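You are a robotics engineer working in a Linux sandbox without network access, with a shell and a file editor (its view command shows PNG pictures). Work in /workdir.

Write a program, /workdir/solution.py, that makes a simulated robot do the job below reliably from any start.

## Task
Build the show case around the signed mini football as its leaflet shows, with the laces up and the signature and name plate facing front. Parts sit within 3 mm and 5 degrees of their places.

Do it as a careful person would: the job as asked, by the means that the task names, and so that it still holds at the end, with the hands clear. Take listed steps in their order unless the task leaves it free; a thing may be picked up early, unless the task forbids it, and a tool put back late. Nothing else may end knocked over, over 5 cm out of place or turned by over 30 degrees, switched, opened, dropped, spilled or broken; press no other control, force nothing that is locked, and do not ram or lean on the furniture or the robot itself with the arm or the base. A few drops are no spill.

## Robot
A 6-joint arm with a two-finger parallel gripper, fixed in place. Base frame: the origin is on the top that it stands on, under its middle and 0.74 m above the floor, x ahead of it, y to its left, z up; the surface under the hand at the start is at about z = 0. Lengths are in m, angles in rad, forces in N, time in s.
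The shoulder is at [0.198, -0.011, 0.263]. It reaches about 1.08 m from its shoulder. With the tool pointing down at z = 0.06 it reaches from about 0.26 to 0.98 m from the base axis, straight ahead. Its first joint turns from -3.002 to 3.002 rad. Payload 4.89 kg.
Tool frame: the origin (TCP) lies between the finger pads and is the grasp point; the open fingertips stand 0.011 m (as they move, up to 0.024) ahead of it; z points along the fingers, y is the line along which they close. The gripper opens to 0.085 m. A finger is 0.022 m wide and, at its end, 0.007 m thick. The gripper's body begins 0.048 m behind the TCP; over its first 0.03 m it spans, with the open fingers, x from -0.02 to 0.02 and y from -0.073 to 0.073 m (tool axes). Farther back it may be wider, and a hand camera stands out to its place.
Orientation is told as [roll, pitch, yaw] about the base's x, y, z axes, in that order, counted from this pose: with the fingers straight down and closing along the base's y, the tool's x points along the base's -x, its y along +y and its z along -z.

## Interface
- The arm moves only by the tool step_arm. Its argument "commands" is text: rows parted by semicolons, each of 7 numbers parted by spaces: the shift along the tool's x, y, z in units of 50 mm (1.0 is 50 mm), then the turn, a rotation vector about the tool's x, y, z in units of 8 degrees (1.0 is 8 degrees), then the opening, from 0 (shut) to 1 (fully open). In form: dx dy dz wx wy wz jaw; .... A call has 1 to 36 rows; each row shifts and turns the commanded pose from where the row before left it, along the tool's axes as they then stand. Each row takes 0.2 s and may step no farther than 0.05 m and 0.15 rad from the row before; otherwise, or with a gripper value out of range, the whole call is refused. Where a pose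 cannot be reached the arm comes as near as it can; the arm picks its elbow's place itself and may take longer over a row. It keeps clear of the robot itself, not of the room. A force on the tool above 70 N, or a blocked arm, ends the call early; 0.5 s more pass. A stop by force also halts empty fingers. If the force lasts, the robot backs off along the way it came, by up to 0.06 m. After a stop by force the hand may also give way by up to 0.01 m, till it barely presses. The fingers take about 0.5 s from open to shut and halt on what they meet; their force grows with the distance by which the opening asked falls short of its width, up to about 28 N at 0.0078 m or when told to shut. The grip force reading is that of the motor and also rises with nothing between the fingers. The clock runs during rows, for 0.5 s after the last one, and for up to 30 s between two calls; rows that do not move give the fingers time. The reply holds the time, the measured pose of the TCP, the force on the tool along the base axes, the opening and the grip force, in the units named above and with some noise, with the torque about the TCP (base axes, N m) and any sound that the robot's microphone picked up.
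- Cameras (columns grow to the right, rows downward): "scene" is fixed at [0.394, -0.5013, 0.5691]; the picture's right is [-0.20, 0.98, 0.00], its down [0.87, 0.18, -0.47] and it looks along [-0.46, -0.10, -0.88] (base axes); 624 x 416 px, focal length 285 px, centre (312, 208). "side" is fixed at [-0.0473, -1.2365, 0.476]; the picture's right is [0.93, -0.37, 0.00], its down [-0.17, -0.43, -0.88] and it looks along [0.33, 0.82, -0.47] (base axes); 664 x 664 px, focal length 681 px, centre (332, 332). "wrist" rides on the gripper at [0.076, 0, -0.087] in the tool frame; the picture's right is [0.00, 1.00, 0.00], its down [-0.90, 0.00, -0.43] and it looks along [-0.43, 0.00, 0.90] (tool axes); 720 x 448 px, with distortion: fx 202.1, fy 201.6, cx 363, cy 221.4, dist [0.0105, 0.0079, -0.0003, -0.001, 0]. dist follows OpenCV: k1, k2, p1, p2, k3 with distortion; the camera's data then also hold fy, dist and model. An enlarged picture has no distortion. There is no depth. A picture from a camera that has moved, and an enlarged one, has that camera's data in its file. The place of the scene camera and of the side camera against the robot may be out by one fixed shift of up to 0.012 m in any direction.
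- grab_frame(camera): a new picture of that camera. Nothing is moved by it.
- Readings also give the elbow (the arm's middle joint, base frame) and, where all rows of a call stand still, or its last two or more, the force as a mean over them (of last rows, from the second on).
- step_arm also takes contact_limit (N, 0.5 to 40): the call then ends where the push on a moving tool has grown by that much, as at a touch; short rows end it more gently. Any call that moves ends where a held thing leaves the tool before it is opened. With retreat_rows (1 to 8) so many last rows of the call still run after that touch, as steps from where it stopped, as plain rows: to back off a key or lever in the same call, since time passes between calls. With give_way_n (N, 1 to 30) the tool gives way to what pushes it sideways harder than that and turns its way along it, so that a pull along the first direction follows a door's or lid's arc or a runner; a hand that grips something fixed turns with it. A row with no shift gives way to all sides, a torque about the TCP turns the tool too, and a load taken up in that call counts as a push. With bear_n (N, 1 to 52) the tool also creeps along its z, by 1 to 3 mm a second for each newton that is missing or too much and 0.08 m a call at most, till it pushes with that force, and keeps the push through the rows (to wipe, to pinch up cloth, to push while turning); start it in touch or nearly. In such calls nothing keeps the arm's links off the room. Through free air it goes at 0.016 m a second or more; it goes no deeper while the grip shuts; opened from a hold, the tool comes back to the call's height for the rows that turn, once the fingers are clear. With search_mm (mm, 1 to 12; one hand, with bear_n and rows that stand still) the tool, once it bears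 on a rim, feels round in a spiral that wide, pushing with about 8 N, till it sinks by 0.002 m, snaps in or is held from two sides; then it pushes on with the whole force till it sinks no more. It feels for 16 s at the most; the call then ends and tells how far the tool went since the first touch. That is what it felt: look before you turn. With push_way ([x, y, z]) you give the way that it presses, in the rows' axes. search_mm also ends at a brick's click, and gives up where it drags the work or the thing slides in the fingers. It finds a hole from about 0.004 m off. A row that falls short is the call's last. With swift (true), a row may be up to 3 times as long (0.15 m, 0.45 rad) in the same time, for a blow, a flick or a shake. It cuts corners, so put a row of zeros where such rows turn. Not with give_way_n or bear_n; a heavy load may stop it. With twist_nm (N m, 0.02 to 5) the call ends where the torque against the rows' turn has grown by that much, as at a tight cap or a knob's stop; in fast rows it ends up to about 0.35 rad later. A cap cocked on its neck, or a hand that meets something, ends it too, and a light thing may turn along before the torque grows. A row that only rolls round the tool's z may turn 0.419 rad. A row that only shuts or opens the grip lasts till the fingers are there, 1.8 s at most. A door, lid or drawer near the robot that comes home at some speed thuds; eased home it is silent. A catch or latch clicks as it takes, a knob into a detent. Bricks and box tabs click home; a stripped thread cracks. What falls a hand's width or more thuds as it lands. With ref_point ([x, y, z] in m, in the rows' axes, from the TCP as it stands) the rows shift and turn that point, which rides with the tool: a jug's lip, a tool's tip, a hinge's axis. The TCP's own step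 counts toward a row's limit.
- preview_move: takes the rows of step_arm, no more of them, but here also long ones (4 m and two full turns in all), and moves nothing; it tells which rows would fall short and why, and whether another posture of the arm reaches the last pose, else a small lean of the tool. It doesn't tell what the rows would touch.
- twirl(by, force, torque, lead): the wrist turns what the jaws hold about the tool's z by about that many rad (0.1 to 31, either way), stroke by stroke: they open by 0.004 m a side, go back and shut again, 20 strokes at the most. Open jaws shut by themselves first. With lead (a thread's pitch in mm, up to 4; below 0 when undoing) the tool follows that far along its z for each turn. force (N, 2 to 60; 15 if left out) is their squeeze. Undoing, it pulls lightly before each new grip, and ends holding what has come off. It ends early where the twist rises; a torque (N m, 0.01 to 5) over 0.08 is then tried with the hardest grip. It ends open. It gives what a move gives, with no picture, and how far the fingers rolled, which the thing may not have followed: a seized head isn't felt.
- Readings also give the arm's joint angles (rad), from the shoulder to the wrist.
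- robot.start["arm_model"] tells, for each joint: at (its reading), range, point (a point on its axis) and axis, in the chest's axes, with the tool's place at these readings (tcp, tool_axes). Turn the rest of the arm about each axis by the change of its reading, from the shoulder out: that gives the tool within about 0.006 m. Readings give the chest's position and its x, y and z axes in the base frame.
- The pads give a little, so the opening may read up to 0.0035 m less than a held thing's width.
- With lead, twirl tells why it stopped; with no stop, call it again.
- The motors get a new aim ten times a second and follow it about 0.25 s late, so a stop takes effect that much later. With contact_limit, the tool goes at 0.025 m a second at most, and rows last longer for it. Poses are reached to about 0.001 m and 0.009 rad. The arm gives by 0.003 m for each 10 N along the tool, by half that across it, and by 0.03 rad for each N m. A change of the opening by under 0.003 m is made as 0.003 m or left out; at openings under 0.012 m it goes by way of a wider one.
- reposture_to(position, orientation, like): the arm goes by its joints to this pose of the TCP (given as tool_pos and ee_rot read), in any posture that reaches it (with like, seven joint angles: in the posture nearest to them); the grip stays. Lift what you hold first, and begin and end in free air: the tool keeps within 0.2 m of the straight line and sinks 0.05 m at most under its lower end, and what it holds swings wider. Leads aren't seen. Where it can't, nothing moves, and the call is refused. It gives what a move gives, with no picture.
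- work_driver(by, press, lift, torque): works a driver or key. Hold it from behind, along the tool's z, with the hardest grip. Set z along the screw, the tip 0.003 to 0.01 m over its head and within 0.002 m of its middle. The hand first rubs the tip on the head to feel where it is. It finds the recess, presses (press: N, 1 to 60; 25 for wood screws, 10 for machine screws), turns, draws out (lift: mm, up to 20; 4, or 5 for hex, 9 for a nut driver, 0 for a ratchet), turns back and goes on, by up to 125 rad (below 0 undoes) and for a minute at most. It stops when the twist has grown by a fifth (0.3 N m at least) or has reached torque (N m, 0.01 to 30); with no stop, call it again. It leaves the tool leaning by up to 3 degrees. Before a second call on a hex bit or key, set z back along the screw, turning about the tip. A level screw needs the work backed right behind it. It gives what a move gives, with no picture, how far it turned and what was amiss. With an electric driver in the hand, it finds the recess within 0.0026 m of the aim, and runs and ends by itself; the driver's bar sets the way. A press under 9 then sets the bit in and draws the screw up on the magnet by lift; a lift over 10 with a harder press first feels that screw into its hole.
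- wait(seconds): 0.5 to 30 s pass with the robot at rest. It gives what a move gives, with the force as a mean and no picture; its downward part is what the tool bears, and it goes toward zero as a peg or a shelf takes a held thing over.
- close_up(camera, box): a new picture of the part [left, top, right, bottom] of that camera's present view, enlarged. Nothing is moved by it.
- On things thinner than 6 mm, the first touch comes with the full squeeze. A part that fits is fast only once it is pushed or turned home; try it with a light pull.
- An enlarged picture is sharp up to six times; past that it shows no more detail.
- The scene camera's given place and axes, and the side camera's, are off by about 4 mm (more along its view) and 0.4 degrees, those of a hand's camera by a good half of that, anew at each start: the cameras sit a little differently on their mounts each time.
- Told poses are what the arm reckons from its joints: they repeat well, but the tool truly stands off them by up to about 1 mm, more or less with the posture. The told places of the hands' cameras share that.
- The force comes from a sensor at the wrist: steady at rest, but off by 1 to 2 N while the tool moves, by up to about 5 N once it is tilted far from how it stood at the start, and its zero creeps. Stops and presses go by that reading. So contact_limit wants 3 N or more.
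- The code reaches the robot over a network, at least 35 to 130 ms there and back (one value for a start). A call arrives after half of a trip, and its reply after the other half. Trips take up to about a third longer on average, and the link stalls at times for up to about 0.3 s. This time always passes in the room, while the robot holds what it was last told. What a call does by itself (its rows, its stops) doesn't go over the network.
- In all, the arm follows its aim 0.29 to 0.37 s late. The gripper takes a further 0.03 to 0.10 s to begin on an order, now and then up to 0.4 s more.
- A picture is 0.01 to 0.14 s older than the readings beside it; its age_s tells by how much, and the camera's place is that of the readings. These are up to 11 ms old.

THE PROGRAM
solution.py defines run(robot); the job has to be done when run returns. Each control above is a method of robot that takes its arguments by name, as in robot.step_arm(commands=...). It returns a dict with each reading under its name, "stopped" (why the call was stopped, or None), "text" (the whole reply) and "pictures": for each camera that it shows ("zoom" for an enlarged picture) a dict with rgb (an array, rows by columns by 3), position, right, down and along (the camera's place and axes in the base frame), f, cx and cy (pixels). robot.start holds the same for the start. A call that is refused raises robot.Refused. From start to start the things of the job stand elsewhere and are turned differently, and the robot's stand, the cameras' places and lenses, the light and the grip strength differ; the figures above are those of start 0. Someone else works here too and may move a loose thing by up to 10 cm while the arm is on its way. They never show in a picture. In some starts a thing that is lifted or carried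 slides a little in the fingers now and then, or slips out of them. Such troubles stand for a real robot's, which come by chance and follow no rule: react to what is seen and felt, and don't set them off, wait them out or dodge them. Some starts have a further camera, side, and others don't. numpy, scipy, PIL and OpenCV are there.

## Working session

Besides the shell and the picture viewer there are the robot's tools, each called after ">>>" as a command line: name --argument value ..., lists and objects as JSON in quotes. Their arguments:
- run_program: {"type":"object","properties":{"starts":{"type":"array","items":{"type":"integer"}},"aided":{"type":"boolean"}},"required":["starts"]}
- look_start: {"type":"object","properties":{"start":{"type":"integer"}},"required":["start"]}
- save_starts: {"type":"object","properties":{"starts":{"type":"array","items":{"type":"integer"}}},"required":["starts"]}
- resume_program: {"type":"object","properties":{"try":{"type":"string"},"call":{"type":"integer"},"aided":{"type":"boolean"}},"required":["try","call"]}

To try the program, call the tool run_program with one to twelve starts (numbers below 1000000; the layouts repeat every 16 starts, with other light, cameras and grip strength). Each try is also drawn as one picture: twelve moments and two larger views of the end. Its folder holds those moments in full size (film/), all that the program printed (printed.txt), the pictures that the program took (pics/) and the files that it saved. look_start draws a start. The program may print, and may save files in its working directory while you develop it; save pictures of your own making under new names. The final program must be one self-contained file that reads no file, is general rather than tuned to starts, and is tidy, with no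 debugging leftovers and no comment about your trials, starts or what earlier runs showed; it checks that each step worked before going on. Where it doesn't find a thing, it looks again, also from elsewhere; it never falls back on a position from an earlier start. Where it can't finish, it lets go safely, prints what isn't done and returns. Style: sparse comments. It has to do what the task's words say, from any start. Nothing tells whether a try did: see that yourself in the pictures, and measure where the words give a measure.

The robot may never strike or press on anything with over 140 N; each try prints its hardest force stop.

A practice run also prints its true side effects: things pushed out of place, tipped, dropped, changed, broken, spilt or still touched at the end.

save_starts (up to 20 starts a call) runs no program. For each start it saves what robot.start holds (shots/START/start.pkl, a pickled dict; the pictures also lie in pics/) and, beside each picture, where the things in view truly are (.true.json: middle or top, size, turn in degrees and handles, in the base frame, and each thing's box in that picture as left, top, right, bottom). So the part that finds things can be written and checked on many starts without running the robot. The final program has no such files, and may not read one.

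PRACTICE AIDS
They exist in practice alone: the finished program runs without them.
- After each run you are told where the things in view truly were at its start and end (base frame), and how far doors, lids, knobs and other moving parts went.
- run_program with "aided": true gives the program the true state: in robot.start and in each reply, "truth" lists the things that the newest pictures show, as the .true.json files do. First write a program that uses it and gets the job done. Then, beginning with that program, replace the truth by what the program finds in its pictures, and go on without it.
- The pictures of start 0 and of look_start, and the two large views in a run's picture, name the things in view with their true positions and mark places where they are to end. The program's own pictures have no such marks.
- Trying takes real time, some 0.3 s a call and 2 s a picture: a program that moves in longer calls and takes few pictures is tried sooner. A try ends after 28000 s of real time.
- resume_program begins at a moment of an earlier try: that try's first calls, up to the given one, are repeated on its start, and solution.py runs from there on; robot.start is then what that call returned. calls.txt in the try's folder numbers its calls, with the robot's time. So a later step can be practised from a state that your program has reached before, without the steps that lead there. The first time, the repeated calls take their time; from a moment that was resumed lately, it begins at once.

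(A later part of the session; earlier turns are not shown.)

```bash
cd /workdir && cat src/c_fit.py src/d_arm.py
```

```text
# ---------------------------------------------------------------- pictures and edge fitting

class View:
    """A picture without distortion; `cover` holds the boxes that may stand in front of things."""

    def __init__(self, picture, gains=1.0, mount=np.eye(4), cover=()):
        self.rgb = (picture["rgb"] * gains).astype(np.float32)
        self.f, self.centre = picture["f"], np.array([picture["cx"], picture["cy"]])
        self.told = np.eye(4)
        axes = np.c_[picture["right"], picture["down"], picture["along"]]
        self.told[:3, :3] = Rotation.from_matrix(axes).as_matrix()
        self.told[:3, 3] = picture["position"]
        self.frame, self.cover = self.told @ mount, list(cover)

    @property
    def eye(self):
        return self.frame[:3, 3]

    def behind(self, boxes):
        view = copy.copy(self)
        view.cover = self.cover + boxes
        return view

    def project(self, points):
        local = apply(inv(self.frame), points)
        return self.centre + self.f * local[..., :2] / np.maximum(local[..., 2:], 1e-3)

    def frames(self, points):
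        uv = self.project(points)
        return ((uv > 3) & (uv < np.array(self.rgb.shape[1::-1]) - 4)).all(-1)

    def shows(self, points):
        return self.frames(points) & ~hidden(points, self.eye, self.cover)

    def sample(self, uv, image=None):
        image = self.rgb if image is None else image
        grid = uv.reshape(len(uv), -1, 2).astype(np.float32)
        return cv2.remap(image, grid, None, cv2.INTER_LINEAR).reshape(*uv.shape[:-1], *image.shape[2:])


class Edges:
    """How strongly a view shows a part's edge, at steps across each piece of its expected outline."""

    STEPS = 24

    def __init__(self, shape, T, view, reach):
        points, along, out, crease = shape.outline(apply(inv(T), view.eye))
        points, along, out = apply(T, points), along @ T[:3, :3].T, out @ T[:3, :3].T
        keep = view.shows(points + along) & view.shows(points - along) & view.shows(points + 0.7 * MM * out)
        self.points, along, self.out, self.crease = points[keep], along[keep], out[keep], crease[keep]
        self.view, self.count = view, int(keep.sum())
        if not self.count:
            return
        uv = view.project(self.points)
        lengthwise = view.project(self.points + along) - uv
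        across = (view.project(self.points + 1e-4 * self.out) - uv) / 1e-4
        way = unit(lengthwise)
        across -= way * dot(across, way)[:, None]
        pixel = 1 / np.median(np.linalg.norm(across, axis=1))
        self.step = (reach + 3 * pixel) / self.STEPS
        self.offsets = np.arange(-self.STEPS, self.STEPS + 1) * self.step
        grid = (uv[:, None, None] + self.offsets[:, None, None] * across[:, None, None]
                + np.linspace(-.9, .9, 7)[:, None] * lengthwise[:, None, None])
        colours = view.sample(grid).mean(2)
        blur = max(0.6 * pixel / self.step, 0.7)
        slope = np.linalg.norm(gaussian_filter1d(colours, blur, axis=1, order=1, mode="nearest"), axis=2)
        self.contrast = slope * max(1.5 * blur, pixel / self.step) * 2.5
        like, aside = shape.colour(colours), round(max(1.8 * pixel / self.step, 1))
        inner, outer = (like.take(np.arange(len(self.offsets)) + k, axis=1, mode="clip") for k in (-aside, aside))
        likely = np.where(self.crease[:, None], np.maximum(inner, outer), inner * (1 - 0.4 * outer))
        trust = 0.7 + 0.2 * likely if shape.shiny else 0.2 + 0.8 * likely
        self.strength = trust * self.contrast / (self.contrast + 5 + 0.25 * colours.mean(2))
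        self.pixel = pixel
        self.length = np.clip(np.linalg.norm(lengthwise, axis=1) * pixel / MM, 0.1, 1)
        self.weight = self.length * (1 - 0.6 * self.crease)

    def jacobian(self, frame):
        """Outward shift of each piece for small shifts and turns in the given frame."""
        points, out = apply(inv(frame), self.points), self.out @ frame[:3, :3]
        return np.c_[out, np.cross(points, out)]

    def peaks(self, spread):
        """Offset and strength of the likeliest edge across each piece."""
        c = self.contrast
        top = (c[:, 1:-1] >= c[:, :-2]) & (c[:, 1:-1] > c[:, 2:])
        odds = self.strength[:, 1:-1] ** 2 * top * np.exp(-0.5 * (self.offsets[1:-1] / spread) ** 2)
        rows, k = np.arange(self.count), odds.argmax(1) + 1
        a, b, d = c[rows, k - 1], c[rows, k], c[rows, k + 1]
        fine = np.clip(0.5 * (a - d) / np.minimum(a - 2 * b + d, -1e-6), -.5, .5)
        return self.offsets[k] + fine * self.step, self.strength[rows, k] * (odds.max(1) > 0)


FINE, ROUGH = (2, 1.2, 0.7, 0.6), (3, 2, 1.5, 1.3)


def nudged(T, frame, by):
    return frame @ pose(by[:3], by[3:]) @ inv(frame) @ T


def looks_at(shape, views, offset=np.eye(4)):
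    """What a fit goes by: shapes, each with its offset from the fitted pose and a view of it."""
    return [(shape, offset, view) for view in views]


def sighted(looks, T, reach):
    return [e for e in (Edges(shape, T @ offset, view, reach) for shape, offset, view in looks) if e.count]


def sweep(looks, T, frame, spans, prior):
    """The best pose on a grid over the given spans of the frame's six freedoms."""
    ends = apply(inv(frame) @ T, signs(3) * looks[0][0].half)
    size = np.r_[1, 1, 1, [np.linalg.norm(np.cross(ends, axis), axis=1).max() for axis in (X, Y, Z)]]
    reach = float(np.linalg.norm(spans * size))
    seen = sighted(looks, T, reach)
    if not seen:
        return T
    jacobians = [e.jacobian(frame) for e in seen]
    lever = np.percentile(np.abs(np.vstack(jacobians)), 90, axis=0)
    counts = np.minimum(np.ceil(spans * lever / max(0.5 * MM, reach / 20)), 12).astype(int)
    grid = np.array(list(itertools.product(*(np.linspace(-s, s, 2 * n + 1) if n else [0.0]
                                             for s, n in zip(spans, counts)))), np.float32)
    # Pieces that alone tell of a freedom count for more.
    scaled = np.vstack([J * spans * e.weight[:, None] ** 0.5 for e, J in zip(seen, jacobians)])
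    spread = np.linalg.inv(scaled.T @ scaled + (2 * MM) ** 2 * np.eye(6))
    score = np.zeros(len(grid))
    for e, J in zip(seen, jacobians):
        weight = e.weight * np.minimum(dot(J * spans @ spread, J * spans) + 0.3 / len(scaled), 0.3)
        strength = gaussian_filter1d(e.strength * weight[:, None], 0.6, axis=1)
        for row, j in zip(strength, J / e.step):
            score += row[np.clip(np.rint(grid @ j).astype(int) + e.STEPS, 0, 2 * e.STEPS)]
    score *= np.exp(-0.02 * ((grid / prior) ** 2).sum(1))
    return nudged(T, frame, grid[score.argmax()].astype(float))


def robust_step(J, offsets, weights, prior, drift, scale):
    """Least squares step that plays down outliers and is drawn back to the prior."""
    step = np.zeros(J.shape[1])
    for _ in range(6):
        w = weights / (1 + ((offsets - J @ step) / scale) ** 2) ** 2 / (0.3 * MM) ** 2
        normal = J.T @ (J * w[:, None]) + np.diag(prior ** -2.0)
        step = np.linalg.solve(normal, J.T @ (w * offsets) - drift / prior ** 2)
    return step


def fit(looks, T, prior, spans=None, frame=None, reaches=FINE):
    """Fits a part's pose to its edges. Gives the pose and the share of its outline that was found."""
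    frame, prior, start = T if frame is None else frame, np.array(prior), T
    if spans is not None and looks:
        T = sweep(looks, T, frame, np.array(spans), prior)
    share = 0.0
    for reach in np.array(reaches) * MM:
        seen = sighted(looks, T, reach)
        if sum(e.count for e in seen) < 8:
            return T, 0.0
        pixel = np.mean([e.pixel for e in seen])
        offsets, strength = np.hstack([e.peaks(max(0.6 * reach, pixel)) for e in seen])
        J, weight = np.vstack([e.jacobian(frame) for e in seen]), np.hstack([e.weight for e in seen])
        drift = inv(frame) @ T @ inv(start) @ frame
        step = robust_step(J, offsets, strength * weight, prior, np.r_[drift[:3, 3], turn_of(drift)],
                           max(0.6 * reach, pixel))
        T = nudged(T, frame, step)
        found = np.abs(offsets - J @ step) < max(0.6 * reach, 0.8 * pixel)
        share = np.average(found * ramp(strength, 0.1, 0.28), weights=weight * np.hstack([1.01 - e.crease for e in seen]))
    return T, float(share)


def level_share(looks, T):
    """The share found of those edges that tell a part's height."""
    found, weights = [np.zeros(1)], [np.full(1, 1e-3)]
    for e in sighted(looks, T, 0.7 * MM):
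        offsets, strength = e.peaks(max(0.4 * MM, e.pixel))
        found.append((np.abs(offsets) < max(0.5 * MM, e.pixel)) * ramp(strength, 0.1, 0.28))
        weights.append(e.length * e.out[:, 2] ** 2 + 1e-3)
    return np.average(np.hstack(found), weights=np.hstack(weights))


def best_of(fits):
    return max(fits, key=lambda result: result[1])


# ---------------------------------------------------------------- the arm

DOWN = np.diag([-1.0, 1.0, -1.0, 1.0])
SHOULDER = np.array([0.06, 0.0, 0.263])
FULL_OPENING = 0.085
TRAVEL_Z = 0.21
STAND = [box((-100, 0, 84), (255, 215, 19))]


def fingertip(width):
    """How far the fingertips stand ahead of the TCP."""
    return math.sqrt(0.0575 ** 2 - (width / 2 - 0.0057) ** 2) - 0.033


def fingers(width):
    tip, inner = fingertip(width) / MM, width / 2 / MM
    steps = ((0, 6, 11, 9), (6, 14, 11, 14), (14, 26, 12, 21), (26, 45, 14, 32), (45, 72, 20, 45))
    steps = [(low, high, broad, min(thick, 73 - inner)) for low, high, broad, thick in steps]
    return [box((0, side * (inner + thick / 2), tip - (low + high) / 2), (broad, thick / 2, (high - low) / 2))
            for side in (-1, 1) for low, high, broad, thick in steps]


PALM = [box((0, side * 39, -63), (20, 34, 15)) for side in (-1, 1)]
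WRIST = [box((0, 0, -88), (22, 62, 10)), box((0, 0, -150), (41, 41, 52)),
         box((-45, 0, -100), (15, 20, 20)), box((78, 0, -98), (24, 24, 24))]


def joints(T):
    """The first and the last joint's angles at a tool pose, and how far the arm is from folding up."""
    wrist = T[:3, 3] - 0.2421 * T[:3, 2] - SHOULDER
    radius = math.hypot(wrist[0], wrist[1])
    pan = math.atan2(wrist[1], wrist[0]) - math.asin(min(1, 0.1333 / radius))
    ahead = np.array([math.cos(pan), math.sin(pan), 0])
    link = unit(np.cross(np.cross(Z, ahead), T[:3, 2]))
    roll = math.atan2(T[:3, 2] @ np.cross(link, T[:3, 0]), link @ T[:3, 0])
    wrist = wrist + 0.0997 * link
    return pan, roll, min(math.hypot(wrist @ ahead, wrist[2]) - 0.155, radius - 0.2)


def within_limits(T):
    pan, roll, room = joints(T)
    return abs(roll) < 3.0 and room > 0


def swing(A, B):
    """The turn about the vertical from one tool pose to another that keeps the last joint in its range."""
    (pan_a, roll_a, _), (pan_b, roll_b, _) = joints(A), joints(B)
    return wrap(pan_b - pan_a) - (roll_b - roll_a)


def line(A, B, step, turn):
    """Poses from A to B, at most a step and a turn apart."""
    about = swing(A, B)
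    rest = turn_of(inv(A) @ pose(turn=-about * Z) @ B)
    way = B[:3, 3] - A[:3, 3]
    n = max(1, math.ceil(max(np.linalg.norm(way) / step, (abs(about) + np.linalg.norm(rest)) / turn)))
    poses = []
    for s in np.arange(1, n + 1) / n:
        T = pose(turn=s * about * Z) @ A @ pose(turn=s * rest)
        T[:3, 3] = A[:3, 3] + s * way
        poses.append(T)
    return poses


def route(A, B):
    """Waypoints from A to B over everything on the table; the hand turns and climbs only well away from the robot."""
    ends, height = [], max(TRAVEL_Z, A[2, 3], B[2, 3])
    for T in (A, B):
        up = shifted(T, max(0.0, TRAVEL_Z - T[2, 3]) * Z)
        out = (up[:3, 3] - SHOULDER) * (1, 1, 0)
        away = shifted(up, max(0.0, 0.36 - np.linalg.norm(out)) * unit(out))
        away[0, 3] = max(away[0, 3], 0.12)
        ends.append([up, away, shifted(away, (height - away[2, 3]) * Z)])
    if gap(A, B)[1] < 0.05 and gap(A, B)[0] < 0.15:
        return [shifted(T, (height - T[2, 3]) * Z) for T in (A, B)] + [B]
    return [*ends[0], *ends[1][::-1], B]


class Arm:
    def __init__(self, robot):
        self.robot, self.jaw = robot, 1.0
        self.dice = np.random.default_rng(0)
        self.read(robot.start)

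    def read(self, reply):
        self.pose = pose(reply["tool_pos"], Rotation.from_euler("xyz", reply["ee_rot"]).as_rotvec()) @ DOWN
        self.force, self.width = np.array(reply["ft_force"]), reply["grip_width"]

    def rows(self, waypoints, step, turn):
        rows, here = [], self.pose
        for goal in waypoints:
            if max(gap(here, goal)) > 1e-5:
                for T in line(here, goal, step, turn):
                    move = inv(here) @ T
                    rows.append([*move[:3, 3] / 0.05, *turn_of(move) / math.radians(8), self.jaw])
                    here = T
        return rows

    @staticmethod
    def text(rows):
        return "; ".join(" ".join(f"{v:.5f}" for v in row) for row in rows)

    def can_follow(self, waypoints):
        rows = self.rows(waypoints, 0.5, 0.8)
        try:
            return not rows or "every row is in reach" in self.robot.preview_move(commands=self.text(rows))["text"]
        except self.robot.Refused:
            return False

    def follow(self, waypoints, step=0.04, rest=1, **limits):
        """Moves through the waypoints and gives the reason if the arm was stopped."""
        rows = self.rows(waypoints, step, 0.14) + [[0] * 6 + [self.jaw]] * rest
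        for k in range(0, len(rows), 36):
            reply = self.robot.step_arm(commands=self.text(rows[k:k + 36]), **limits)
            self.read(reply)
            if reply["stopped"]:
                return reply["stopped"]
        return None

    def go(self, *waypoints, step=0.04):
        stopped = self.follow(waypoints, step, rest=2)
        if stopped or gap(self.pose, waypoints[-1])[0] > 6 * MM:
            raise Trouble(f"the arm did not get there ({stopped or 'out of reach'})")

    def travel(self, goal):
        self.go(*route(self.pose, goal))

    def come_forward(self):
        """Swings the arm on its first joint until it is well clear of the camera mast behind it."""
        turn = pose(SHOULDER) @ pose(turn=math.copysign(0.1, -self.pose[1, 3]) * Z) @ pose(-SHOULDER)
        waypoints = [self.pose]
        while waypoints[-1][0, 3] < 0.12:
            waypoints.append(turn @ waypoints[-1])
        if len(waypoints) > 1 and self.can_follow(waypoints):
            self.go(*waypoints)

    def grip(self, width):
        self.jaw = float(np.clip(width / FULL_OPENING, 0, 1))
        self.follow([], rest=3)

    def settle(self, goal, points, tolerance):
        """Comes to the goal again and again until the given tool points are right, seen from above.

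        The motors take no change under about a millimetre, so each approach ends a little differently.
        Tells whether the hand stayed free.
        """
        wanted, unloaded, turns, shifts = apply(goal, points), self.force, 0, 0
        for attempt in range(24):
            off = (apply(self.pose, points) - wanted) * (1, 1, 0)
            tilt = turn_of(goal @ inv(self.pose))
            slack = 1 + attempt / 16
            if np.linalg.norm(off, axis=1).max() < tolerance * slack and np.linalg.norm(tilt) < 6e-3:
                break
            aim, kick = self.pose.copy(), np.zeros(3)
            if np.linalg.norm(tilt) > 16 * tolerance * slack:
                turns, shifts = turns + 1, 0
                aim[:3, :3] = pose(turn=tilt / min(turns, 2))[:3, :3] @ aim[:3, :3]
                kick = 0.02 * unit(self.dice.normal(size=3))
            shifts += 1
            aim = shifted(aim, (wanted - apply(aim, points)).mean(0) / min(shifts, 2))
            away = 2.5 * MM * unit(self.dice.normal(size=3) * (1, 1, 0)) + 1.5 * MM * Z
            if self.follow([shifted(aim @ pose(turn=kick), away), aim]) or np.linalg.norm(self.force - unloaded) > 2.5:
                return False
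        return True

    def feel_down(self, height, limit):
        """Goes down to a height in short steps; tells whether something bore the hand up on the way."""
        unloaded = self.force[2]
        for _ in range(math.ceil((self.pose[2, 3] - height) / (0.8 * MM))):
            if self.follow([shifted(self.pose, -1.3 * MM * Z)], rest=0) or self.force[2] - unloaded > limit:
                return True
            if self.pose[2, 3] < height:
                break
        return False
```

```bash
cd /workdir && cat src/e_eyes.py src/f_find.py
```

```text
# ---------------------------------------------------------------- the hand camera

VIEW_Z, LOW_VIEW_Z = 0.39, 0.3


class Camera:
    def __init__(self, robot, arm):
        self.robot, self.arm = robot, arm
        picture = robot.start["pictures"]["wrist"]
        self.size = np.array(picture["rgb"].shape[1::-1])
        self.focal = np.array([picture["f"], picture.get("fy", picture["f"])])
        self.centre = np.array([picture["cx"], picture["cy"]])
        self.distortion = picture.get("dist", [0, 0])[:2]
        self.on_tool = inv(arm.pose) @ View(picture).told
        self.mount, self.gains = np.eye(4), np.ones(3)

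    def pixels(self, T, points):
        local = apply(inv(T @ self.on_tool), points)
        ray = local[:, :2] / np.maximum(local[:, 2:], 0.02)
        square = np.minimum(dot(ray, ray), 5)[:, None]
        return self.centre + self.focal * ray * (1 + self.distortion[0] * square + self.distortion[1] * square ** 2)

    def would_show(self, T, points):
        uv = self.pixels(T, points)
        blocked = hidden(points, (T @ self.on_tool)[:3, 3], moved(T, fingers(self.arm.width) + PALM) + STAND)
        return ((uv > 4) & (uv < self.size - 4)).all(1) & ~blocked

    def shoot(self, points):
        """An enlarged picture of the given points."""
        uv = self.pixels(self.arm.pose, points)
        low, high = np.clip(uv.min(0) - 4, 0, self.size), np.clip(uv.max(0) + 4, 0, self.size)
        half = self.size / 2 * np.clip(((high - low) / self.size).max(), 1 / 6, 1)
        middle = np.clip((low + high) / 2, half, self.size - half)
        reply = self.robot.close_up(camera="wrist", box=[int(v) for v in (*middle - half, *middle + half)])
        hand = moved(self.arm.pose, fingers(self.arm.width + 3 * MM) + PALM)
        shaded = hidden(points, points + Z, STAND).mean() > 0.6
        return View(reply["pictures"]["zoom"], self.gains * (3 if shaded else 1), self.mount, hand + STAND)

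    def look_from(self, eye, points, facing=None):
        """Takes the camera to about the given place, turned as little as may be, and shoots the points."""
        options = []
        outward = unit((eye - SHOULDER) * (1, 1, 0))
        for turn, out in itertools.product(np.radians(np.arange(0, 360, 15)), (0, 0.04, 0.08, 0.14, 0.2)):
            T = pose(turn=(yaw_of(self.arm.pose @ DOWN) + turn) * Z) @ DOWN
            T = shifted(T, eye + out * outward - (T @ self.on_tool)[:3, 3])
            if within_limits(T):
                turned = abs(swing(self.arm.pose, T)) if facing is None else 4 * abs(wrap(yaw_of(T @ DOWN) - facing))
                options.append((turned + 30 * out - 40 * self.would_show(T, points).mean(), T))
        for _, T in sorted(options, key=lambda option: option[0])[:20]:
            waypoints = route(self.arm.pose, T)
            if self.arm.can_follow(waypoints):
                self.arm.go(*waypoints)
                return self.shoot(points)
        raise NoViewpoint("no place to look from")

    def scan(self, middles, half):
        """Views down on squares of the table, as far as they can be had."""
        views = []
        for middle in middles:
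            grid = np.array(list(itertools.product((-half, 0, half), (-half, 0, half), (0, 0.06))))
            with contextlib.suppress(NoViewpoint):
                views.append(self.look_from(np.r_[middle[:2], max(VIEW_Z, 1.9 * half)], np.r_[middle[:2], 0] + grid))
        if not views:
            raise NoViewpoint("no place to look from")
        return views

    def balance(self, views):
        """Sets the colour gains so that the table, the commonest dull colour, is a middle grey."""
        colours = np.vstack([cv2.blur(view.rgb, (5, 5))[::4, ::4].reshape(-1, 3) for view in views])
        red, blue, light = hues(colours)
        tint, centre = np.c_[red, blue], np.zeros(2)
        for width in (0.3, 0.2, 0.12, 0.08):
            near = (np.linalg.norm(tint - centre, axis=1) < width) & (light > np.percentile(light, 35))
            if near.sum() < 50:
                return
            centre = np.median(tint[near], axis=0)
        change = 125 / np.median(colours[near], axis=0)
        self.gains = self.gains * change
        for view in views:
            view.rgb *= change

    def calibrate(self, T, poses, views):
        """Finds how the camera really sits from poses of one level thing; gives that thing's true pose."""
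        noise = np.r_[[0.3 * MM] * 3, 0.0015, 0.0015, 0.0005]
        prior = np.r_[[3 * MM] * 3, [0.003] * 3, 1, 1, 1e-5, 0.002, 0.002, 1]

        def misfit(p):
            mount, thing = pose(p[:3], p[3:6]), T @ pose(p[6:9], p[9:])
            errors = [inv(thing) @ view.told @ mount @ inv(view.frame) @ P for P, view in zip(poses, views)]
            return np.hstack([np.r_[E[:3, 3], turn_of(E)] / noise for E in errors] + [p / prior])

        p = least_squares(misfit, np.zeros(12), loss="soft_l1", f_scale=2, x_scale=MM).x
        self.mount = pose(p[:3], p[3:6])
        return T @ pose(p[6:9], p[9:])


# ---------------------------------------------------------------- finding parts

def overhead(view, points):
    """How well a view looks down on the points."""
    sharp = (view.f / view.eye[2]) ** 2 * unit(view.eye - points)[:, 2] ** 8
    return sharp * (view.frames(points) & ~hidden(points, view.eye, STAND))


def plan_view(views, images, xs, ys, levels, treat=lambda plan: plan):
    """An image for each view, laid on a level grid and blended over the levels and views."""
    total, weights = 0.0, 1e-9
    for (view, image), level in itertools.product(zip(views, images), levels):
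        points = np.stack(np.meshgrid(xs, ys, [level]), -1).reshape(-1, 3)
        weight = overhead(view, points).reshape(len(ys), -1)
        total = total + weight * treat(view.sample(view.project(points).reshape(len(ys), -1, 2), image))
        weights = weights + weight
    return total / weights


def lines_in(plan):
    """The strength of the line at each place, as a complex number that turns twice as far as the line."""
    slope = cv2.Sobel(plan, -1, 1, 0) + 1j * cv2.Sobel(plan, -1, 0, 1)
    square = (slope ** 2).sum(-1)
    return square / (np.abs(square) + 0.8)


def patch_mean(plan, weights):
    return cv2.filter2D(plan, -1, weights.reshape(math.isqrt(len(weights)), -1))


def colour_match(shape, colours, local, cell, band):
    """How well the part's colour fills its outline, seen from above, and stops there."""
    def contrast(within, without):
        return patch_mean(colours, within / within.sum() - without / without.sum())

    columns = [(B, half + Z) for B, half in shape.opaque]
    score = contrast(inside(local, columns), inside(local, columns, band + cell) & ~inside(local, columns, cell))
    if shape.half[0] > 10 * shape.half[1]:
        strip = np.abs(local[:, 1]) < shape.half[1]
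        for beyond in (local[:, 0] - shape.half[0], -local[:, 0] - shape.half[0]):
            end = contrast(*(strip & (np.abs(beyond + side * 1.5 * band) < 1.3 * band) for side in (1, -1)))
            score = np.minimum(score, 0.3 * score + end)
    return score


def line_match(shape, colours, lines, local, cell):
    """How well lines follow the edges of the part's top, which has its colour; the ground may have it too."""
    points, along = np.moveaxis(shape.pieces[shape.pieces[:, 0, 2] > shape.half[2] - 0.1 * MM, :2, :2], 1, 0)
    near = np.exp(-((local[:, None, :2] - points) ** 2 / (np.abs(along) + cell) ** 2).sum(-1))
    lengthwise = np.abs(along[:, 0]) > np.abs(along[:, 1])
    sides, ends = (sign * patch_mean(lines, near @ which / (near @ which).sum())
                   for sign, which in ((-1, lengthwise), (1, ~lengthwise)))
    top = inside(local, [(B, half + Z) for B, half in shape.opaque]) * near.sum(1)
    return (sides + 0.6 * ends) * patch_mean(colours, top / top.sum())


def candidates(shape, views, low, high, count):
    """Likely poses of a part within the area, by its colour or, for a stray one, by its edges."""
    cell = float(np.clip(shape.half[:2].min() / 12, 1.5 * MM, 5 * MM))
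    xs, ys = (np.arange(a, b, cell) for a, b in zip(low, high))
    smooth = [cv2.GaussianBlur(view.rgb, (0, 0), 0.7) for view in views]
    colours = plan_view(views, [shape.colour(rgb).astype(np.float32) for rgb in smooth], xs, ys, shape.levels)
    if shape in STRAYS:
        lines = plan_view(views, [np.log(rgb + 10) for rgb in smooth], xs, ys, shape.levels, lines_in)
    band, size = max(3 * cell, 5 * MM), np.linalg.norm(shape.half[:2])
    steps = np.arange(-math.ceil((size + 3 * band) / cell), math.ceil((size + 3 * band) / cell) + 1) * cell
    patch = np.stack(np.meshgrid(steps, steps, [0.0]), -1).reshape(-1, 3)

    period = math.pi / 2 if shape is POST else math.pi
    best, yaws = np.zeros_like(colours), np.zeros_like(colours)
    for yaw in np.linspace(0, period, math.ceil(period * size / cell / 1.5), endpoint=False):
        local = apply(pose(turn=-yaw * Z), patch)
        if shape in STRAYS:
            score = line_match(shape, colours, (lines * np.exp(-2j * yaw)).real.copy(), local, cell)
        else:
            score = colour_match(shape, colours, local, cell, band)
        yaws[score > best] = yaw
        best = np.maximum(best, score)

    found = []
    for _ in range(count):
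        _, score, _, (i, j) = cv2.minMaxLoc(best)
        T = flat(xs[i], ys[j], shape.rest, yaws[j, i])
        if score > 0.15:
            found.append((score, T))
        taken = apply(T, np.c_[signs(2), np.zeros(4)] * np.maximum(shape.half, 15 * MM))[[0, 1, 3, 2], :2]
        cv2.fillConvexPoly(best, np.rint((taken - low) / cell).astype(np.int32), 0)
    return found


def search(shape, views, low, high, count, best=3):
    """The likeliest poses of a part, checked against its edges in the best few views, the best first."""
    found = []
    for score, T in candidates(shape, views, low, high, count):
        ranked = sorted(views, key=lambda v: -overhead(v, apply(T, signs(3) * shape.half)).sum())
        turns = {BASE: (0, math.pi), POST: (-0.5, 0, 0.5)}.get(shape, [0])
        P, share = best_of(fit(looks_at(shape, ranked[:best]), T @ pose(turn=turn * Z), [.006, .006, .001, .02, .003, .3],
                               [.005, .005, 0, 0, 0, min(.3, .004 / shape.half[0])], reaches=ROUGH) for turn in turns)
        found.append((share * score, flat(*P[:2, 3], shape.rest, yaw_of(P))))
    return sorted(found, key=lambda item: -item[0])


def writing(shape, T, views):
    """How much fine pattern the part's front shows; None where no view sees that side."""
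    for view in views:
        if apply(inv(T), view.eye)[1] < -0.08:
            patch = apply(T, shape.flank(*np.meshgrid(np.linspace(-1, 1, 120), np.linspace(-1, 1, 40))))
            shade = np.log(cv2.GaussianBlur(view.sample(view.project(patch))[..., 1], (0, 0), 0.7) + 10)
            return np.abs(shade - cv2.blur(shade, (15, 15))).mean()
    return None
```

```bash
cd /workdir && cat src/g_job.py
```

```text
# ---------------------------------------------------------------- what stands where

STATIONS = [(0.22, -0.75), (0.22, -0.45), (0.22, -0.15)]
OUTER_STATIONS = [(0.42, 0.0), (0.42, -0.35), (0.42, -0.7), (0.25, -0.9), (0.0, -0.7), (0.02, -0.4)]
STOCK = {CRADLE: 1, BALL: 1, LID: 1, LONG_PANE: 2, SHORT_PANE: 2, POST: 4, PLATE: 1}
TABLE = [box((0, 0, -50), (2000, 2000, 50))]


class Part:
    def __init__(self, shape, T):
        self.shape, self.pose, self.built_in = shape, T, False
        self.holder = moved(flat(*T[:3, 3], yaw_of(T)), shape.holder)

    def boxes(self):
        return moved(self.pose, self.shape.bulk)

    def outer(self, margin):
        return apply(self.pose, signs(3) * (self.shape.half + margin))


class Bench:
    def __init__(self, camera):
        self.camera, self.arm = camera, camera.arm
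        self.parts, self.base, self.boards, self.fixtures, self.mistaken = [], None, [], [], []

    def loose(self, shape):
        return [p for p in self.parts if p.shape.kind is shape and not p.built_in]

    def obstacles(self, part):
        return self.boards + self.fixtures + [b for p in self.parts for b in p.holder + (p.boxes() if p is not part else [])]

    def looks_at(self, part, views, offset=np.eye(4)):
        cover = [b for p in self.parts for b in p.holder + (moved(p.pose, p.shape.opaque) if p is not part else [])]
        return looks_at(part.shape, [view.behind(cover) for view in views], offset)

    def measure(self, part, views, *args, **options):
        return fit(self.looks_at(part, views), part.pose, *args, **options)

    def sweep_table(self, stations):
        """Views from the stations, beginning at the nearer end, and the area that they show."""
        ends = [np.linalg.norm(self.arm.pose[:2, 3] - stations[k]) for k in (0, -1)]
        views = self.camera.scan(stations if ends[0] < ends[1] else stations[::-1], 0.25)
        return views, np.min(stations, axis=0) - 0.3, np.minimum(np.max(stations, axis=0) + 0.3, (0.55, 0.3))

    def look_around(self, middle, half=0.17):
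        return self.camera.scan([middle - 0.05 * X, middle + 0.05 * X], half), middle[:2] - half, middle[:2] + half

    def survey(self):
        views, low, high = self.sweep_table(STATIONS)
        self.camera.balance(views)
        self.find_base(views, low, high)
        for attempt in range(3):
            if self.calibrate():
                break
            self.find_base(*self.look_around(self.base.pose[:3, 3], 0.22))
        else:
            raise Trouble("the base cannot be measured")
        for view in views:
            view.frame = view.told @ self.camera.mount
        for quality, T in search(BOARD, views, low, high, 4):
            if quality > 0.2 and clearance(moved(T, BOARD.bulk), self.boards) > -10 * MM:
                self.boards += moved(T, BOARD.bulk)
                views += self.camera.scan([T[:3, 3]], 0.13)
        self.take_stock(views, low, high, strays=())

    def find_base(self, *sight):
        for stations in (STATIONS, OUTER_STATIONS, None):
            found = search(BASE, *sight, 2, best=1)
            if found and found[0][0] > 0.2:
                if self.base is None:
                    self.base = Part(BASE, found[0][1])
                    self.base.built_in = True
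                    self.parts.append(self.base)
                return self.move_base(found[0][1])
            if stations:
                sight = self.sweep_table(stations)
        raise Trouble("the base is nowhere to be seen")

    def move_base(self, T):
        change = T @ inv(self.base.pose)
        for part in self.parts:
            if part.built_in:
                part.pose = change @ part.pose

    def calibrate(self):
        base, views, poses = self.base, [], []
        first = yaw_of(self.arm.pose @ DOWN)
        for k, height in enumerate((0.3, 0.3, 0.22, 0.3, 0.22, 0.22)):
            yaw = first + k * math.tau / 6
            eye = apply(flat(*base.pose[:2, 3], 0, yaw), (-0.05, 0.075 * (-1) ** k, height))
            view = self.camera.look_from(eye, base.outer(12 * MM), yaw)
            T, share = self.measure(base, [view], [.01, .01, .004, .01, .01, .1], [.006, .006, .004, 0, 0, .04])
            if share < 0.6:
                return False
            views.append(view)
            poses.append(T)
            self.move_base(flat(*T[:2, 3], BASE.rest, yaw_of(T)))
        self.move_base(self.camera.calibrate(base.pose, poses, views))
        return True

    def take_stock(self, views, low, high, strays=STRAYS):
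        """Finds the loose parts within an area anew."""
        self.parts = [p for p in self.parts if p.built_in or (p.pose[:2, 3] < low).any() or (p.pose[:2, 3] > high).any()]
        for kind, count in STOCK.items():
            missing = count - sum(p.shape.kind is kind for p in self.parts)
            found = [(quality * 0.7 ** sum(p.shape is shape and gap(p.pose, T)[0] < 0.01 for p in self.mistaken), Part(shape, T))
                     for shape in (kind, *strays) if missing and shape.kind is kind
                     for quality, T in search(shape, views, low, high, 3 * missing + 4)]
            for quality, part in sorted(found, key=lambda item: -item[0]):
                others = [b for p in self.parts for b in p.holder + p.boxes()]
                if missing and quality > self.doubt(part) and clearance(part.boxes(), others) > -1.5 * MM:
                    self.parts.append(part)
                    missing -= 1

    def doubt(self, part):
        """How clearly a part must be seen; more so where it was not to be expected."""
        if part.holder and clearance(part.holder, self.boards) > 2 * MM:
            return 0.4
        return 0.5 if part.shape.kind is POST and not part.holder else 0.24

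    def fetch(self, shape):
        """The loose part of this shape that is nearest to the base."""
        for stations in (STATIONS, OUTER_STATIONS):
            if not self.loose(shape):
                self.mistaken = []
                self.take_stock(*self.sweep_table(stations))
        if not self.loose(shape):
            raise Trouble(f"no {shape.name} is to be seen")
        return min(self.loose(shape), key=lambda p: gap(p.pose, self.base.pose)[0])

    def side_views(self, part):
        """Views of a part from two sides, its front and back where they can be had."""
        x, y = unit(part.pose[:3, :2].T * (1, 1, 0))
        y = y * np.sign(y @ (self.arm.pose[:3, 3] - part.pose[:3, 3]) + 1e-9)
        views = []
        tiers = (0.16, VIEW_Z, 0.2), (0.3, LOW_VIEW_Z, 0.6)
        for (distance, height, unseen), side in itertools.product(tiers, (y, -y, x, -x)):
            eye = np.r_[(part.pose[:3, 3] + distance * side)[:2], height]
            if len(views) < 2 and hidden(part.outer(0), eye, STAND).mean() < unseen:
                with contextlib.suppress(NoViewpoint):
                    views.append(self.camera.look_from(eye, part.outer(12 * MM)))
        return views

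    def inspect(self, part):
        """Measures a part from its sides, and tells its front by the writing."""
        shape, views = part.shape, self.side_views(part)
        spans = [.006, .006, .009, 0, .2 if shape in STRAYS else 0, .06]
        T, share = self.measure(part, views, [.01, .01, .004, *shape.wobble, .1], spans, reaches=ROUGH)
        if share < shape.proof:
            self.mistaken.append(part)
            raise Trouble(f"the {shape.name} is not where it was")
        if part.holder and abs(T[2, 3] - shape.rest) < 2.5 * MM:
            T[2, 3] = shape.rest
        if shape in (BALL, PLATE):
            marks = [writing(shape, T @ S, views) for S in HALF_TURN]
            marks = [0.055 if mark is None else mark for mark in marks]
            if max(marks) < 1.6 * min(marks):
                raise Trouble(f"the {shape.name} shows no writing")
            T = T @ HALF_TURN[int(np.argmax(marks))]
        part.pose = T

    def lean(self, part, place):
        """How far a part leans in its slot, seen from the end that is farther from the robot."""
        along = part.pose[:3, 0] * np.sign(part.pose[:3, 0] @ (part.pose[:3, 3] - SHOULDER))
        view = self.camera.look_from(np.r_[(part.pose[:3, 3] + 0.17 * along)[:2], 0.3], part.outer(8 * MM))
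        self.measure_base()
        part.pose = self.base.pose @ place
        T, share = self.measure(part, [view], [.001, .001, .0005, .2, .003, .01], [0, .0015, 0, .18, 0, 0])
        return gap(T, part.pose)[1] if share > 0.45 else math.inf

    def measure_base(self):
        """Measures the base and the posts in it from where the hand is; tells whether they are still there."""
        members = [p for p in self.parts if p.built_in and p.shape in (BASE, POST)]
        view = self.camera.shoot(np.vstack([p.outer(3 * MM) for p in members]))
        looks = [look for p in members for look in self.looks_at(p, [view], inv(self.base.pose) @ p.pose)]
        T, share = fit(looks, self.base.pose, [.003, .003, .0002, 1e-4, 1e-4, .02], [.003, .003, 0, 0, 0, .02])
        if share > 0.35:
            self.move_base(T)
        return share > 0.35


# ---------------------------------------------------------------- the job

class Step:
    """A part's place on the base, how far it goes in after passing the rim, and its play (millimetres)."""

    def __init__(self, shape, at, entry, play, yaw=0):
        self.shape, self.entry, self.play = shape, entry * MM, play * MM
        self.place = flat(*np.array(at) * MM, math.radians(yaw))


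PLATE_STEP = Step(PLATE, (0, SLOT_Y, 16), 8, 0.6)
STEPS = [Step(CRADLE, (0, CASE_Y, 14), 5, 0.6),
         Step(BALL, (0, CASE_Y, 43.4), 4, 1.0),
         PLATE_STEP,
         *(Step(POST, (i * POST_X, CASE_Y + j * POST_Y, 41.5), 14, 0.45) for i, j in signs(2)),
         *(Step(SHORT_PANE, (i * POST_X, CASE_Y, 48), 75, 0.6, yaw=90) for i in (-1, 1)),
         *(Step(LONG_PANE, (0, CASE_Y + j * POST_Y, 48), 75, 0.6) for j in (1, -1)),
         Step(LID, (0, CASE_Y, 94), 8.5, 1.2)]
PROBES = np.array([(0, 0), (0, 0), (1, 0), (-1, 0), (0, 1), (0, -1), (2, 0), (-2, 0), (3, 0), (-3, 0)]) * 0.8 * MM
HOVER, MEASURING_HEIGHT = 7 * MM, 40 * MM


class Hold:
    """How a part is gripped: the tool's pose on it, and where it then is in the hand."""

    def __init__(self, part, grasp, width, bite, place):
        self.part, self.grasp, self.width, self.bite, self.place = part, grasp, width, bite, place
        self.in_hand, self.origin = inv(grasp), part.pose
        self.lift = (22 if part.holder else 4) * MM * Z
        upright = (part.pose @ grasp)[2, 2] < -0.99
        self.backoff = pose(-(bite + 0.02 if upright else 0.07) * Z)

    def note(self, tool, keep=(1, 1, 1)):
        """Takes the part's measured pose, as far as flat pads let it lie so."""
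        slip = inv(tool) @ self.part.pose @ self.grasp
        turns = (1, 1, 1) if self.part.shape in (BALL, LID) else Y
        self.in_hand = pose(slip[:3, 3] * keep, turn_of(slip) * turns) @ inv(self.grasp)


class Job:
    def __init__(self, robot):
        self.arm = Arm(robot)
        self.camera = Camera(robot, self.arm)
        self.bench = Bench(self.camera)
        self.hold, self.done = None, 0

    def holds(self, part, step):
        """Ways to take a part and put it in, the best first."""
        shape, others, options = part.shape, self.bench.obstacles(part) + TABLE + STAND, []
        for (turn, width, tip, bite), flip, off, lean in itertools.product(shape.grips, (0, 180), shape.off_middle, shape.leans):
            depth = (bite / 2 - 11 * abs(math.sin(lean))) / math.cos(lean) * MM - fingertip(width * MM)
            grasp = pose(turn=math.radians(turn + flip) * Z) @ flat(off, 0, (tip + bite / 2) * MM)
            grasp = grasp @ DOWN @ pose(turn=lean * Y) @ pose(depth * Z)
            hand, take = fingers(width * MM + 12 * MM) + PALM + WRIST, part.pose @ grasp
            if not within_limits(take):
                continue
            room = clearance(moved(take, hand), others)
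            for S in shape.turns:
                hold = Hold(part, grasp, width * MM, bite * MM, step.place @ S)
                put = self.bench.base.pose @ hold.place @ grasp
                if room > 0 and put[2, 2] < -0.5 and within_limits(put):
                    rising = [shifted(take, hold.lift), *(shifted(take @ hold.backoff, z * Z) for z in (0, 0.03, 0.06))]
                    load = hand + moved(hold.in_hand, shape.bulk)
                    least = min(room, clearance(moved(put, hand), others), 4 * MM,
                                *(clearance(moved(T, load), STAND) for T in rising))
                    turning = abs(swing(self.arm.pose, take)) + abs(swing(take, put))
                    if least > 0:
                        options.append((4 * abs(lean) + 0.1 * turning - least / MM, hold))
        return [hold for _, hold in sorted(options, key=lambda option: option[0])]

    def choose_hold(self, part, step):
        for hold in self.holds(part, step)[:30]:
            take, put = part.pose @ hold.grasp, self.bench.base.pose @ hold.place @ hold.grasp
            above = take @ hold.backoff
            if self.arm.can_follow(route(self.arm.pose, above) + [take, above] + route(above, put)):
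                return hold
        raise Trouble(f"no way to grip the {part.shape.name}")

    def approach(self, hold):
        self.arm.jaw = (hold.width + 12 * MM) / FULL_OPENING
        self.arm.travel(hold.part.pose @ hold.grasp @ hold.backoff)

    def close_on(self, hold):
        arm, name = self.arm, hold.part.shape.name
        if arm.follow([hold.part.pose @ hold.grasp], step=5 * MM, rest=2, contact_limit=6):
            arm.go(arm.pose @ hold.backoff, step=10 * MM)
            raise Trouble(f"the fingers met something at the {name}")
        arm.grip(0)
        if abs(arm.width - hold.width + 0.5 * MM) > 2 * MM:
            self.let_go()
            raise Trouble(f"the fingers missed the {name}")

    def take(self, part, step):
        self.bench.inspect(part)
        if part.shape in STRAYS and step.shape is POST and not self.holds(part, step):
            self.lay_out(part, step)
            self.bench.inspect(part)
        self.pick_up(self.choose_hold(part, step))

    def lay_out(self, part, step):
        """Moves a post that lies in a tight spot to an open one on a board, where the hand can lean to it."""
        bench, shape, detour = self.bench, LYING_POST.guise(POST, 9), copy.copy(step)
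        across = (0, 0.035, -0.035, 0.07, -0.07)
        for (board, half), x, y, yaw in itertools.product(bench.boards, across, across, (0, math.pi / 2)):
            spot = board @ flat(x, y, half[2] + shape.half[2], yaw)
            detour.place = inv(bench.base.pose) @ spot @ ON_END[0]
            free = clearance([(spot, shape.half + (0.01, 0.01, -MM))], bench.obstacles(part)) > 0
            if free and self.holds(Part(shape, spot), step) and self.holds(part, detour):
                self.pick_up(self.choose_hold(part, detour))
                self.hold.origin = bench.base.pose @ self.hold.place
                return self.put_back()

    def pick_up(self, hold):
        arm, part = self.arm, hold.part
        self.approach(hold)
        view = self.camera.shoot(part.outer(5 * MM))
        part.pose, share = self.bench.measure(part, [view], [.002, .002, .001, .01, .005, .02], [.002, .002, .002, 0, 0, 0])
        if share < part.shape.proof - 0.1:
            raise Trouble(f"the {part.shape.name} is not where it was")
        self.close_on(hold)
        self.hold = hold
        self.bench.fixtures += part.holder
        hold.note(arm.pose, keep=(1, 0, 1))
        hold.origin = arm.pose @ hold.in_hand
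        arm.go(shifted(arm.pose, hold.lift), shifted(arm.pose @ hold.backoff, hold.lift), step=8 * MM)

    def still_held(self):
        return self.hold is not None and self.arm.width > 0.5 * self.hold.width

    def measure_held(self, turn=0.06):
        """Measures the part in the hand, where it may have slid down and turned between the pads."""
        arm, hold, part = self.arm, self.hold, self.hold.part
        last = arm.pose @ hold.in_hand
        top = shifted(last, ((arm.pose @ inv(hold.grasp)) - last)[2, 3] * Z)
        starts = [shifted(top, -slide * Z) for slide in np.arange(0, hold.bite, 6 * MM)]
        view = self.camera.shoot(np.vstack([apply(T, signs(3) * (part.shape.half + 6 * MM)) for T in starts]))
        looks = self.bench.looks_at(part, [view])
        pads = flat(*apply(arm.pose, (fingertip(arm.width) - hold.bite / 2) * Z), yaw_of(arm.pose @ DOWN))
        loose = 0.02 if part.shape in (BALL, LID) else 0.001
        prior = [.0004, .001, .004, loose, .001 + turn / 3, loose]
        fits = [fit(looks, last, prior, [0, .001, 0, 0, 0, 0], pads, FINE[1:])]
        fits += [fit(looks, T, prior, [0, .001, .0035, 0, turn, 0], pads) for T in starts]
        scores = [share + level_share(looks, T) + 0.12 * (k == 0) for k, (T, share) in enumerate(fits)]
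        part.pose, share = fits[np.argmax(scores)]
        if share < 0.15 or not self.still_held():
            raise Trouble(f"the {part.shape.name} does not sit in the hand")
        hold.note(arm.pose)

    def let_go(self):
        self.hold = None
        self.arm.grip(self.arm.width + 10 * MM)
        self.arm.go(self.arm.pose @ pose(-35 * MM * Z), step=10 * MM)

    def seat(self, goal, entry, play, aside):
        """One attempt at lowering the held part to the goal; tells whether it got there, else lifts it clear."""
        arm, hold = self.arm, self.hold

        def short():
            return (arm.pose @ hold.in_hand)[2, 3] - goal[2, 3]

        across = unit(arm.pose[:3, 1] * (1, 1, 0))
        over = shifted(goal @ inv(hold.in_hand), aside[0] * np.cross(across, Z) + aside[1] * across + (entry + HOVER) * Z)
        ends = signs(3) * hold.part.shape.half
        feet = apply(hold.in_hand, ends[ends @ goal[2, :3] < 0])
        free = not arm.follow([over], step=5 * MM, contact_limit=4)
        free = free and arm.settle(over, feet, 0.45 * play) and not arm.feel_down(over[2, 3] - HOVER - 2 * MM, 2.5)
        if free and entry > 20 * MM:
            free = not arm.follow([shifted(arm.pose, (12 * MM - short()) * Z)], step=2.5 * MM, contact_limit=4)
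        if free:
            arm.feel_down((goal @ hold.grasp)[2, 3] - 0.6 * MM, 3)
        near = min(entry / 2, 3 * MM)
        if short() > near or not self.still_held():
            self.measure_held(turn=0)
        if short() < near:
            hold.part.pose = arm.pose @ hold.in_hand
            return True
        arm.go(shifted(arm.pose, max(entry + MEASURING_HEIGHT - short(), 0) * Z), step=8 * MM)
        return False

    def put(self, step):
        bench, hold, part = self.bench, self.hold, self.hold.part
        self.arm.travel(shifted(bench.base.pose @ hold.place, (step.entry + MEASURING_HEIGHT) * Z) @ inv(hold.in_hand))
        for aside in PROBES:
            self.measure_held()
            if not bench.measure_base():
                raise BaseMoved("the base is not where it was")
            if self.seat(bench.base.pose @ hold.place, step.entry, step.play, aside):
                break
        else:
            raise Trouble(f"the {part.shape.name} does not go in")
        self.let_go()
        if not self.check(part, step):
            raise Trouble(f"the {part.shape.name} is not in its place")

    def check(self, part, step):
        """Counts a part as built in if it is seen at its place; the name plate may still be tipped."""
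        bench, slack = self.bench, (5 if step is PLATE_STEP else 2.5) * MM
        bench.measure_base()
        part.shape, part.pose = step.shape, bench.base.pose @ step.place
        for look in (lambda: [self.camera.shoot(part.outer(5 * MM))], lambda: bench.side_views(part)):
            T, share = bench.measure(part, look(), [.002, .002, .003, .02, .02, .03], [.002, .002, .006, 0, 0, 0])
            distance, angle = gap(T, part.pose)
            if share > 0.45 and distance < slack and angle < math.radians(4):
                part.pose, part.built_in = shifted(part.pose, (T - part.pose)[:3, 3] * (.5, .5, 0)), True
                part.holder = []
                return True
        return False

    def straighten_plate(self):
        """The name plate has play in its slot and may tip; a pinch sets it upright again."""
        part = next(p for p in self.bench.parts if p.shape is PLATE)
        for attempt in range(5):
            with contextlib.suppress(Trouble):
                if self.bench.lean(part, PLATE_STEP.place) < math.radians(2.8):
                    return
                hold = self.choose_hold(part, PLATE_STEP)
                self.approach(hold)
                self.bench.measure_base()
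                part.pose = self.bench.base.pose @ PLATE_STEP.place
                self.close_on(hold)
                self.let_go()
        print("the name plate may not stand upright")

    def put_back(self):
        """Sets a held part down where it was taken."""
        hold = self.hold
        self.arm.travel(shifted(hold.origin, (14 * MM + MEASURING_HEIGHT) * Z) @ inv(hold.in_hand))
        for aside in PROBES:
            with contextlib.suppress(Trouble):
                self.measure_held()
                if self.seat(hold.origin, 14 * MM, 0.6 * MM, aside):
                    break
        else:
            self.arm.feel_down((hold.origin @ hold.grasp)[2, 3], 3)
        self.let_go()

    def recover(self, part, step):
        """Empties the hand and looks again where a part was last; it may have dropped into its place."""
        hold, last = self.hold, part.pose
        if self.still_held():
            self.put_back()
            last = part.pose
        elif hold:
            last = self.arm.pose @ hold.in_hand
            self.let_go()
            if np.linalg.norm((self.bench.base.pose @ hold.place - last)[:2, 3]) < 0.03 and self.check(part, step):
                return
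        part.pose = last
        self.bench.take_stock(*self.bench.look_around(last[:3, 3]))

    def build(self):
        self.arm.come_forward()
        self.bench.survey()
        for step in STEPS:
            for attempt in range(5):
                part = self.bench.fetch(step.shape)
                try:
                    self.take(part, step)
                    self.put(step)
                    break
                except Trouble as trouble:
                    print(f"trying again: {trouble}")
                    self.recover(part, step)
                    if part.built_in:
                        break
                    if isinstance(trouble, BaseMoved):
                        self.bench.find_base(*self.bench.look_around(self.bench.base.pose[:3, 3], 0.22))
            else:
                raise Trouble(f"the {step.shape.name} failed too often")
            self.done += 1
            if step in STEPS[3:-2]:
                self.straighten_plate()

    def withdraw(self):
        with contextlib.suppress(Trouble):
            if self.still_held():
                self.put_back()
        with contextlib.suppress(Trouble):
            self.arm.go(shifted(self.arm.pose, max(0.0, TRAVEL_Z + 0.04 - self.arm.pose[2, 3]) * Z))


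def run(robot):
    job = Job(robot)
    try:
        job.build()
        print("the show case is built")
    except (Trouble, robot.Refused) as trouble:
        print(f"stopped: {trouble}; not built in: {', '.join(step.shape.name for step in STEPS[job.done:])}")
    job.withdraw()
```

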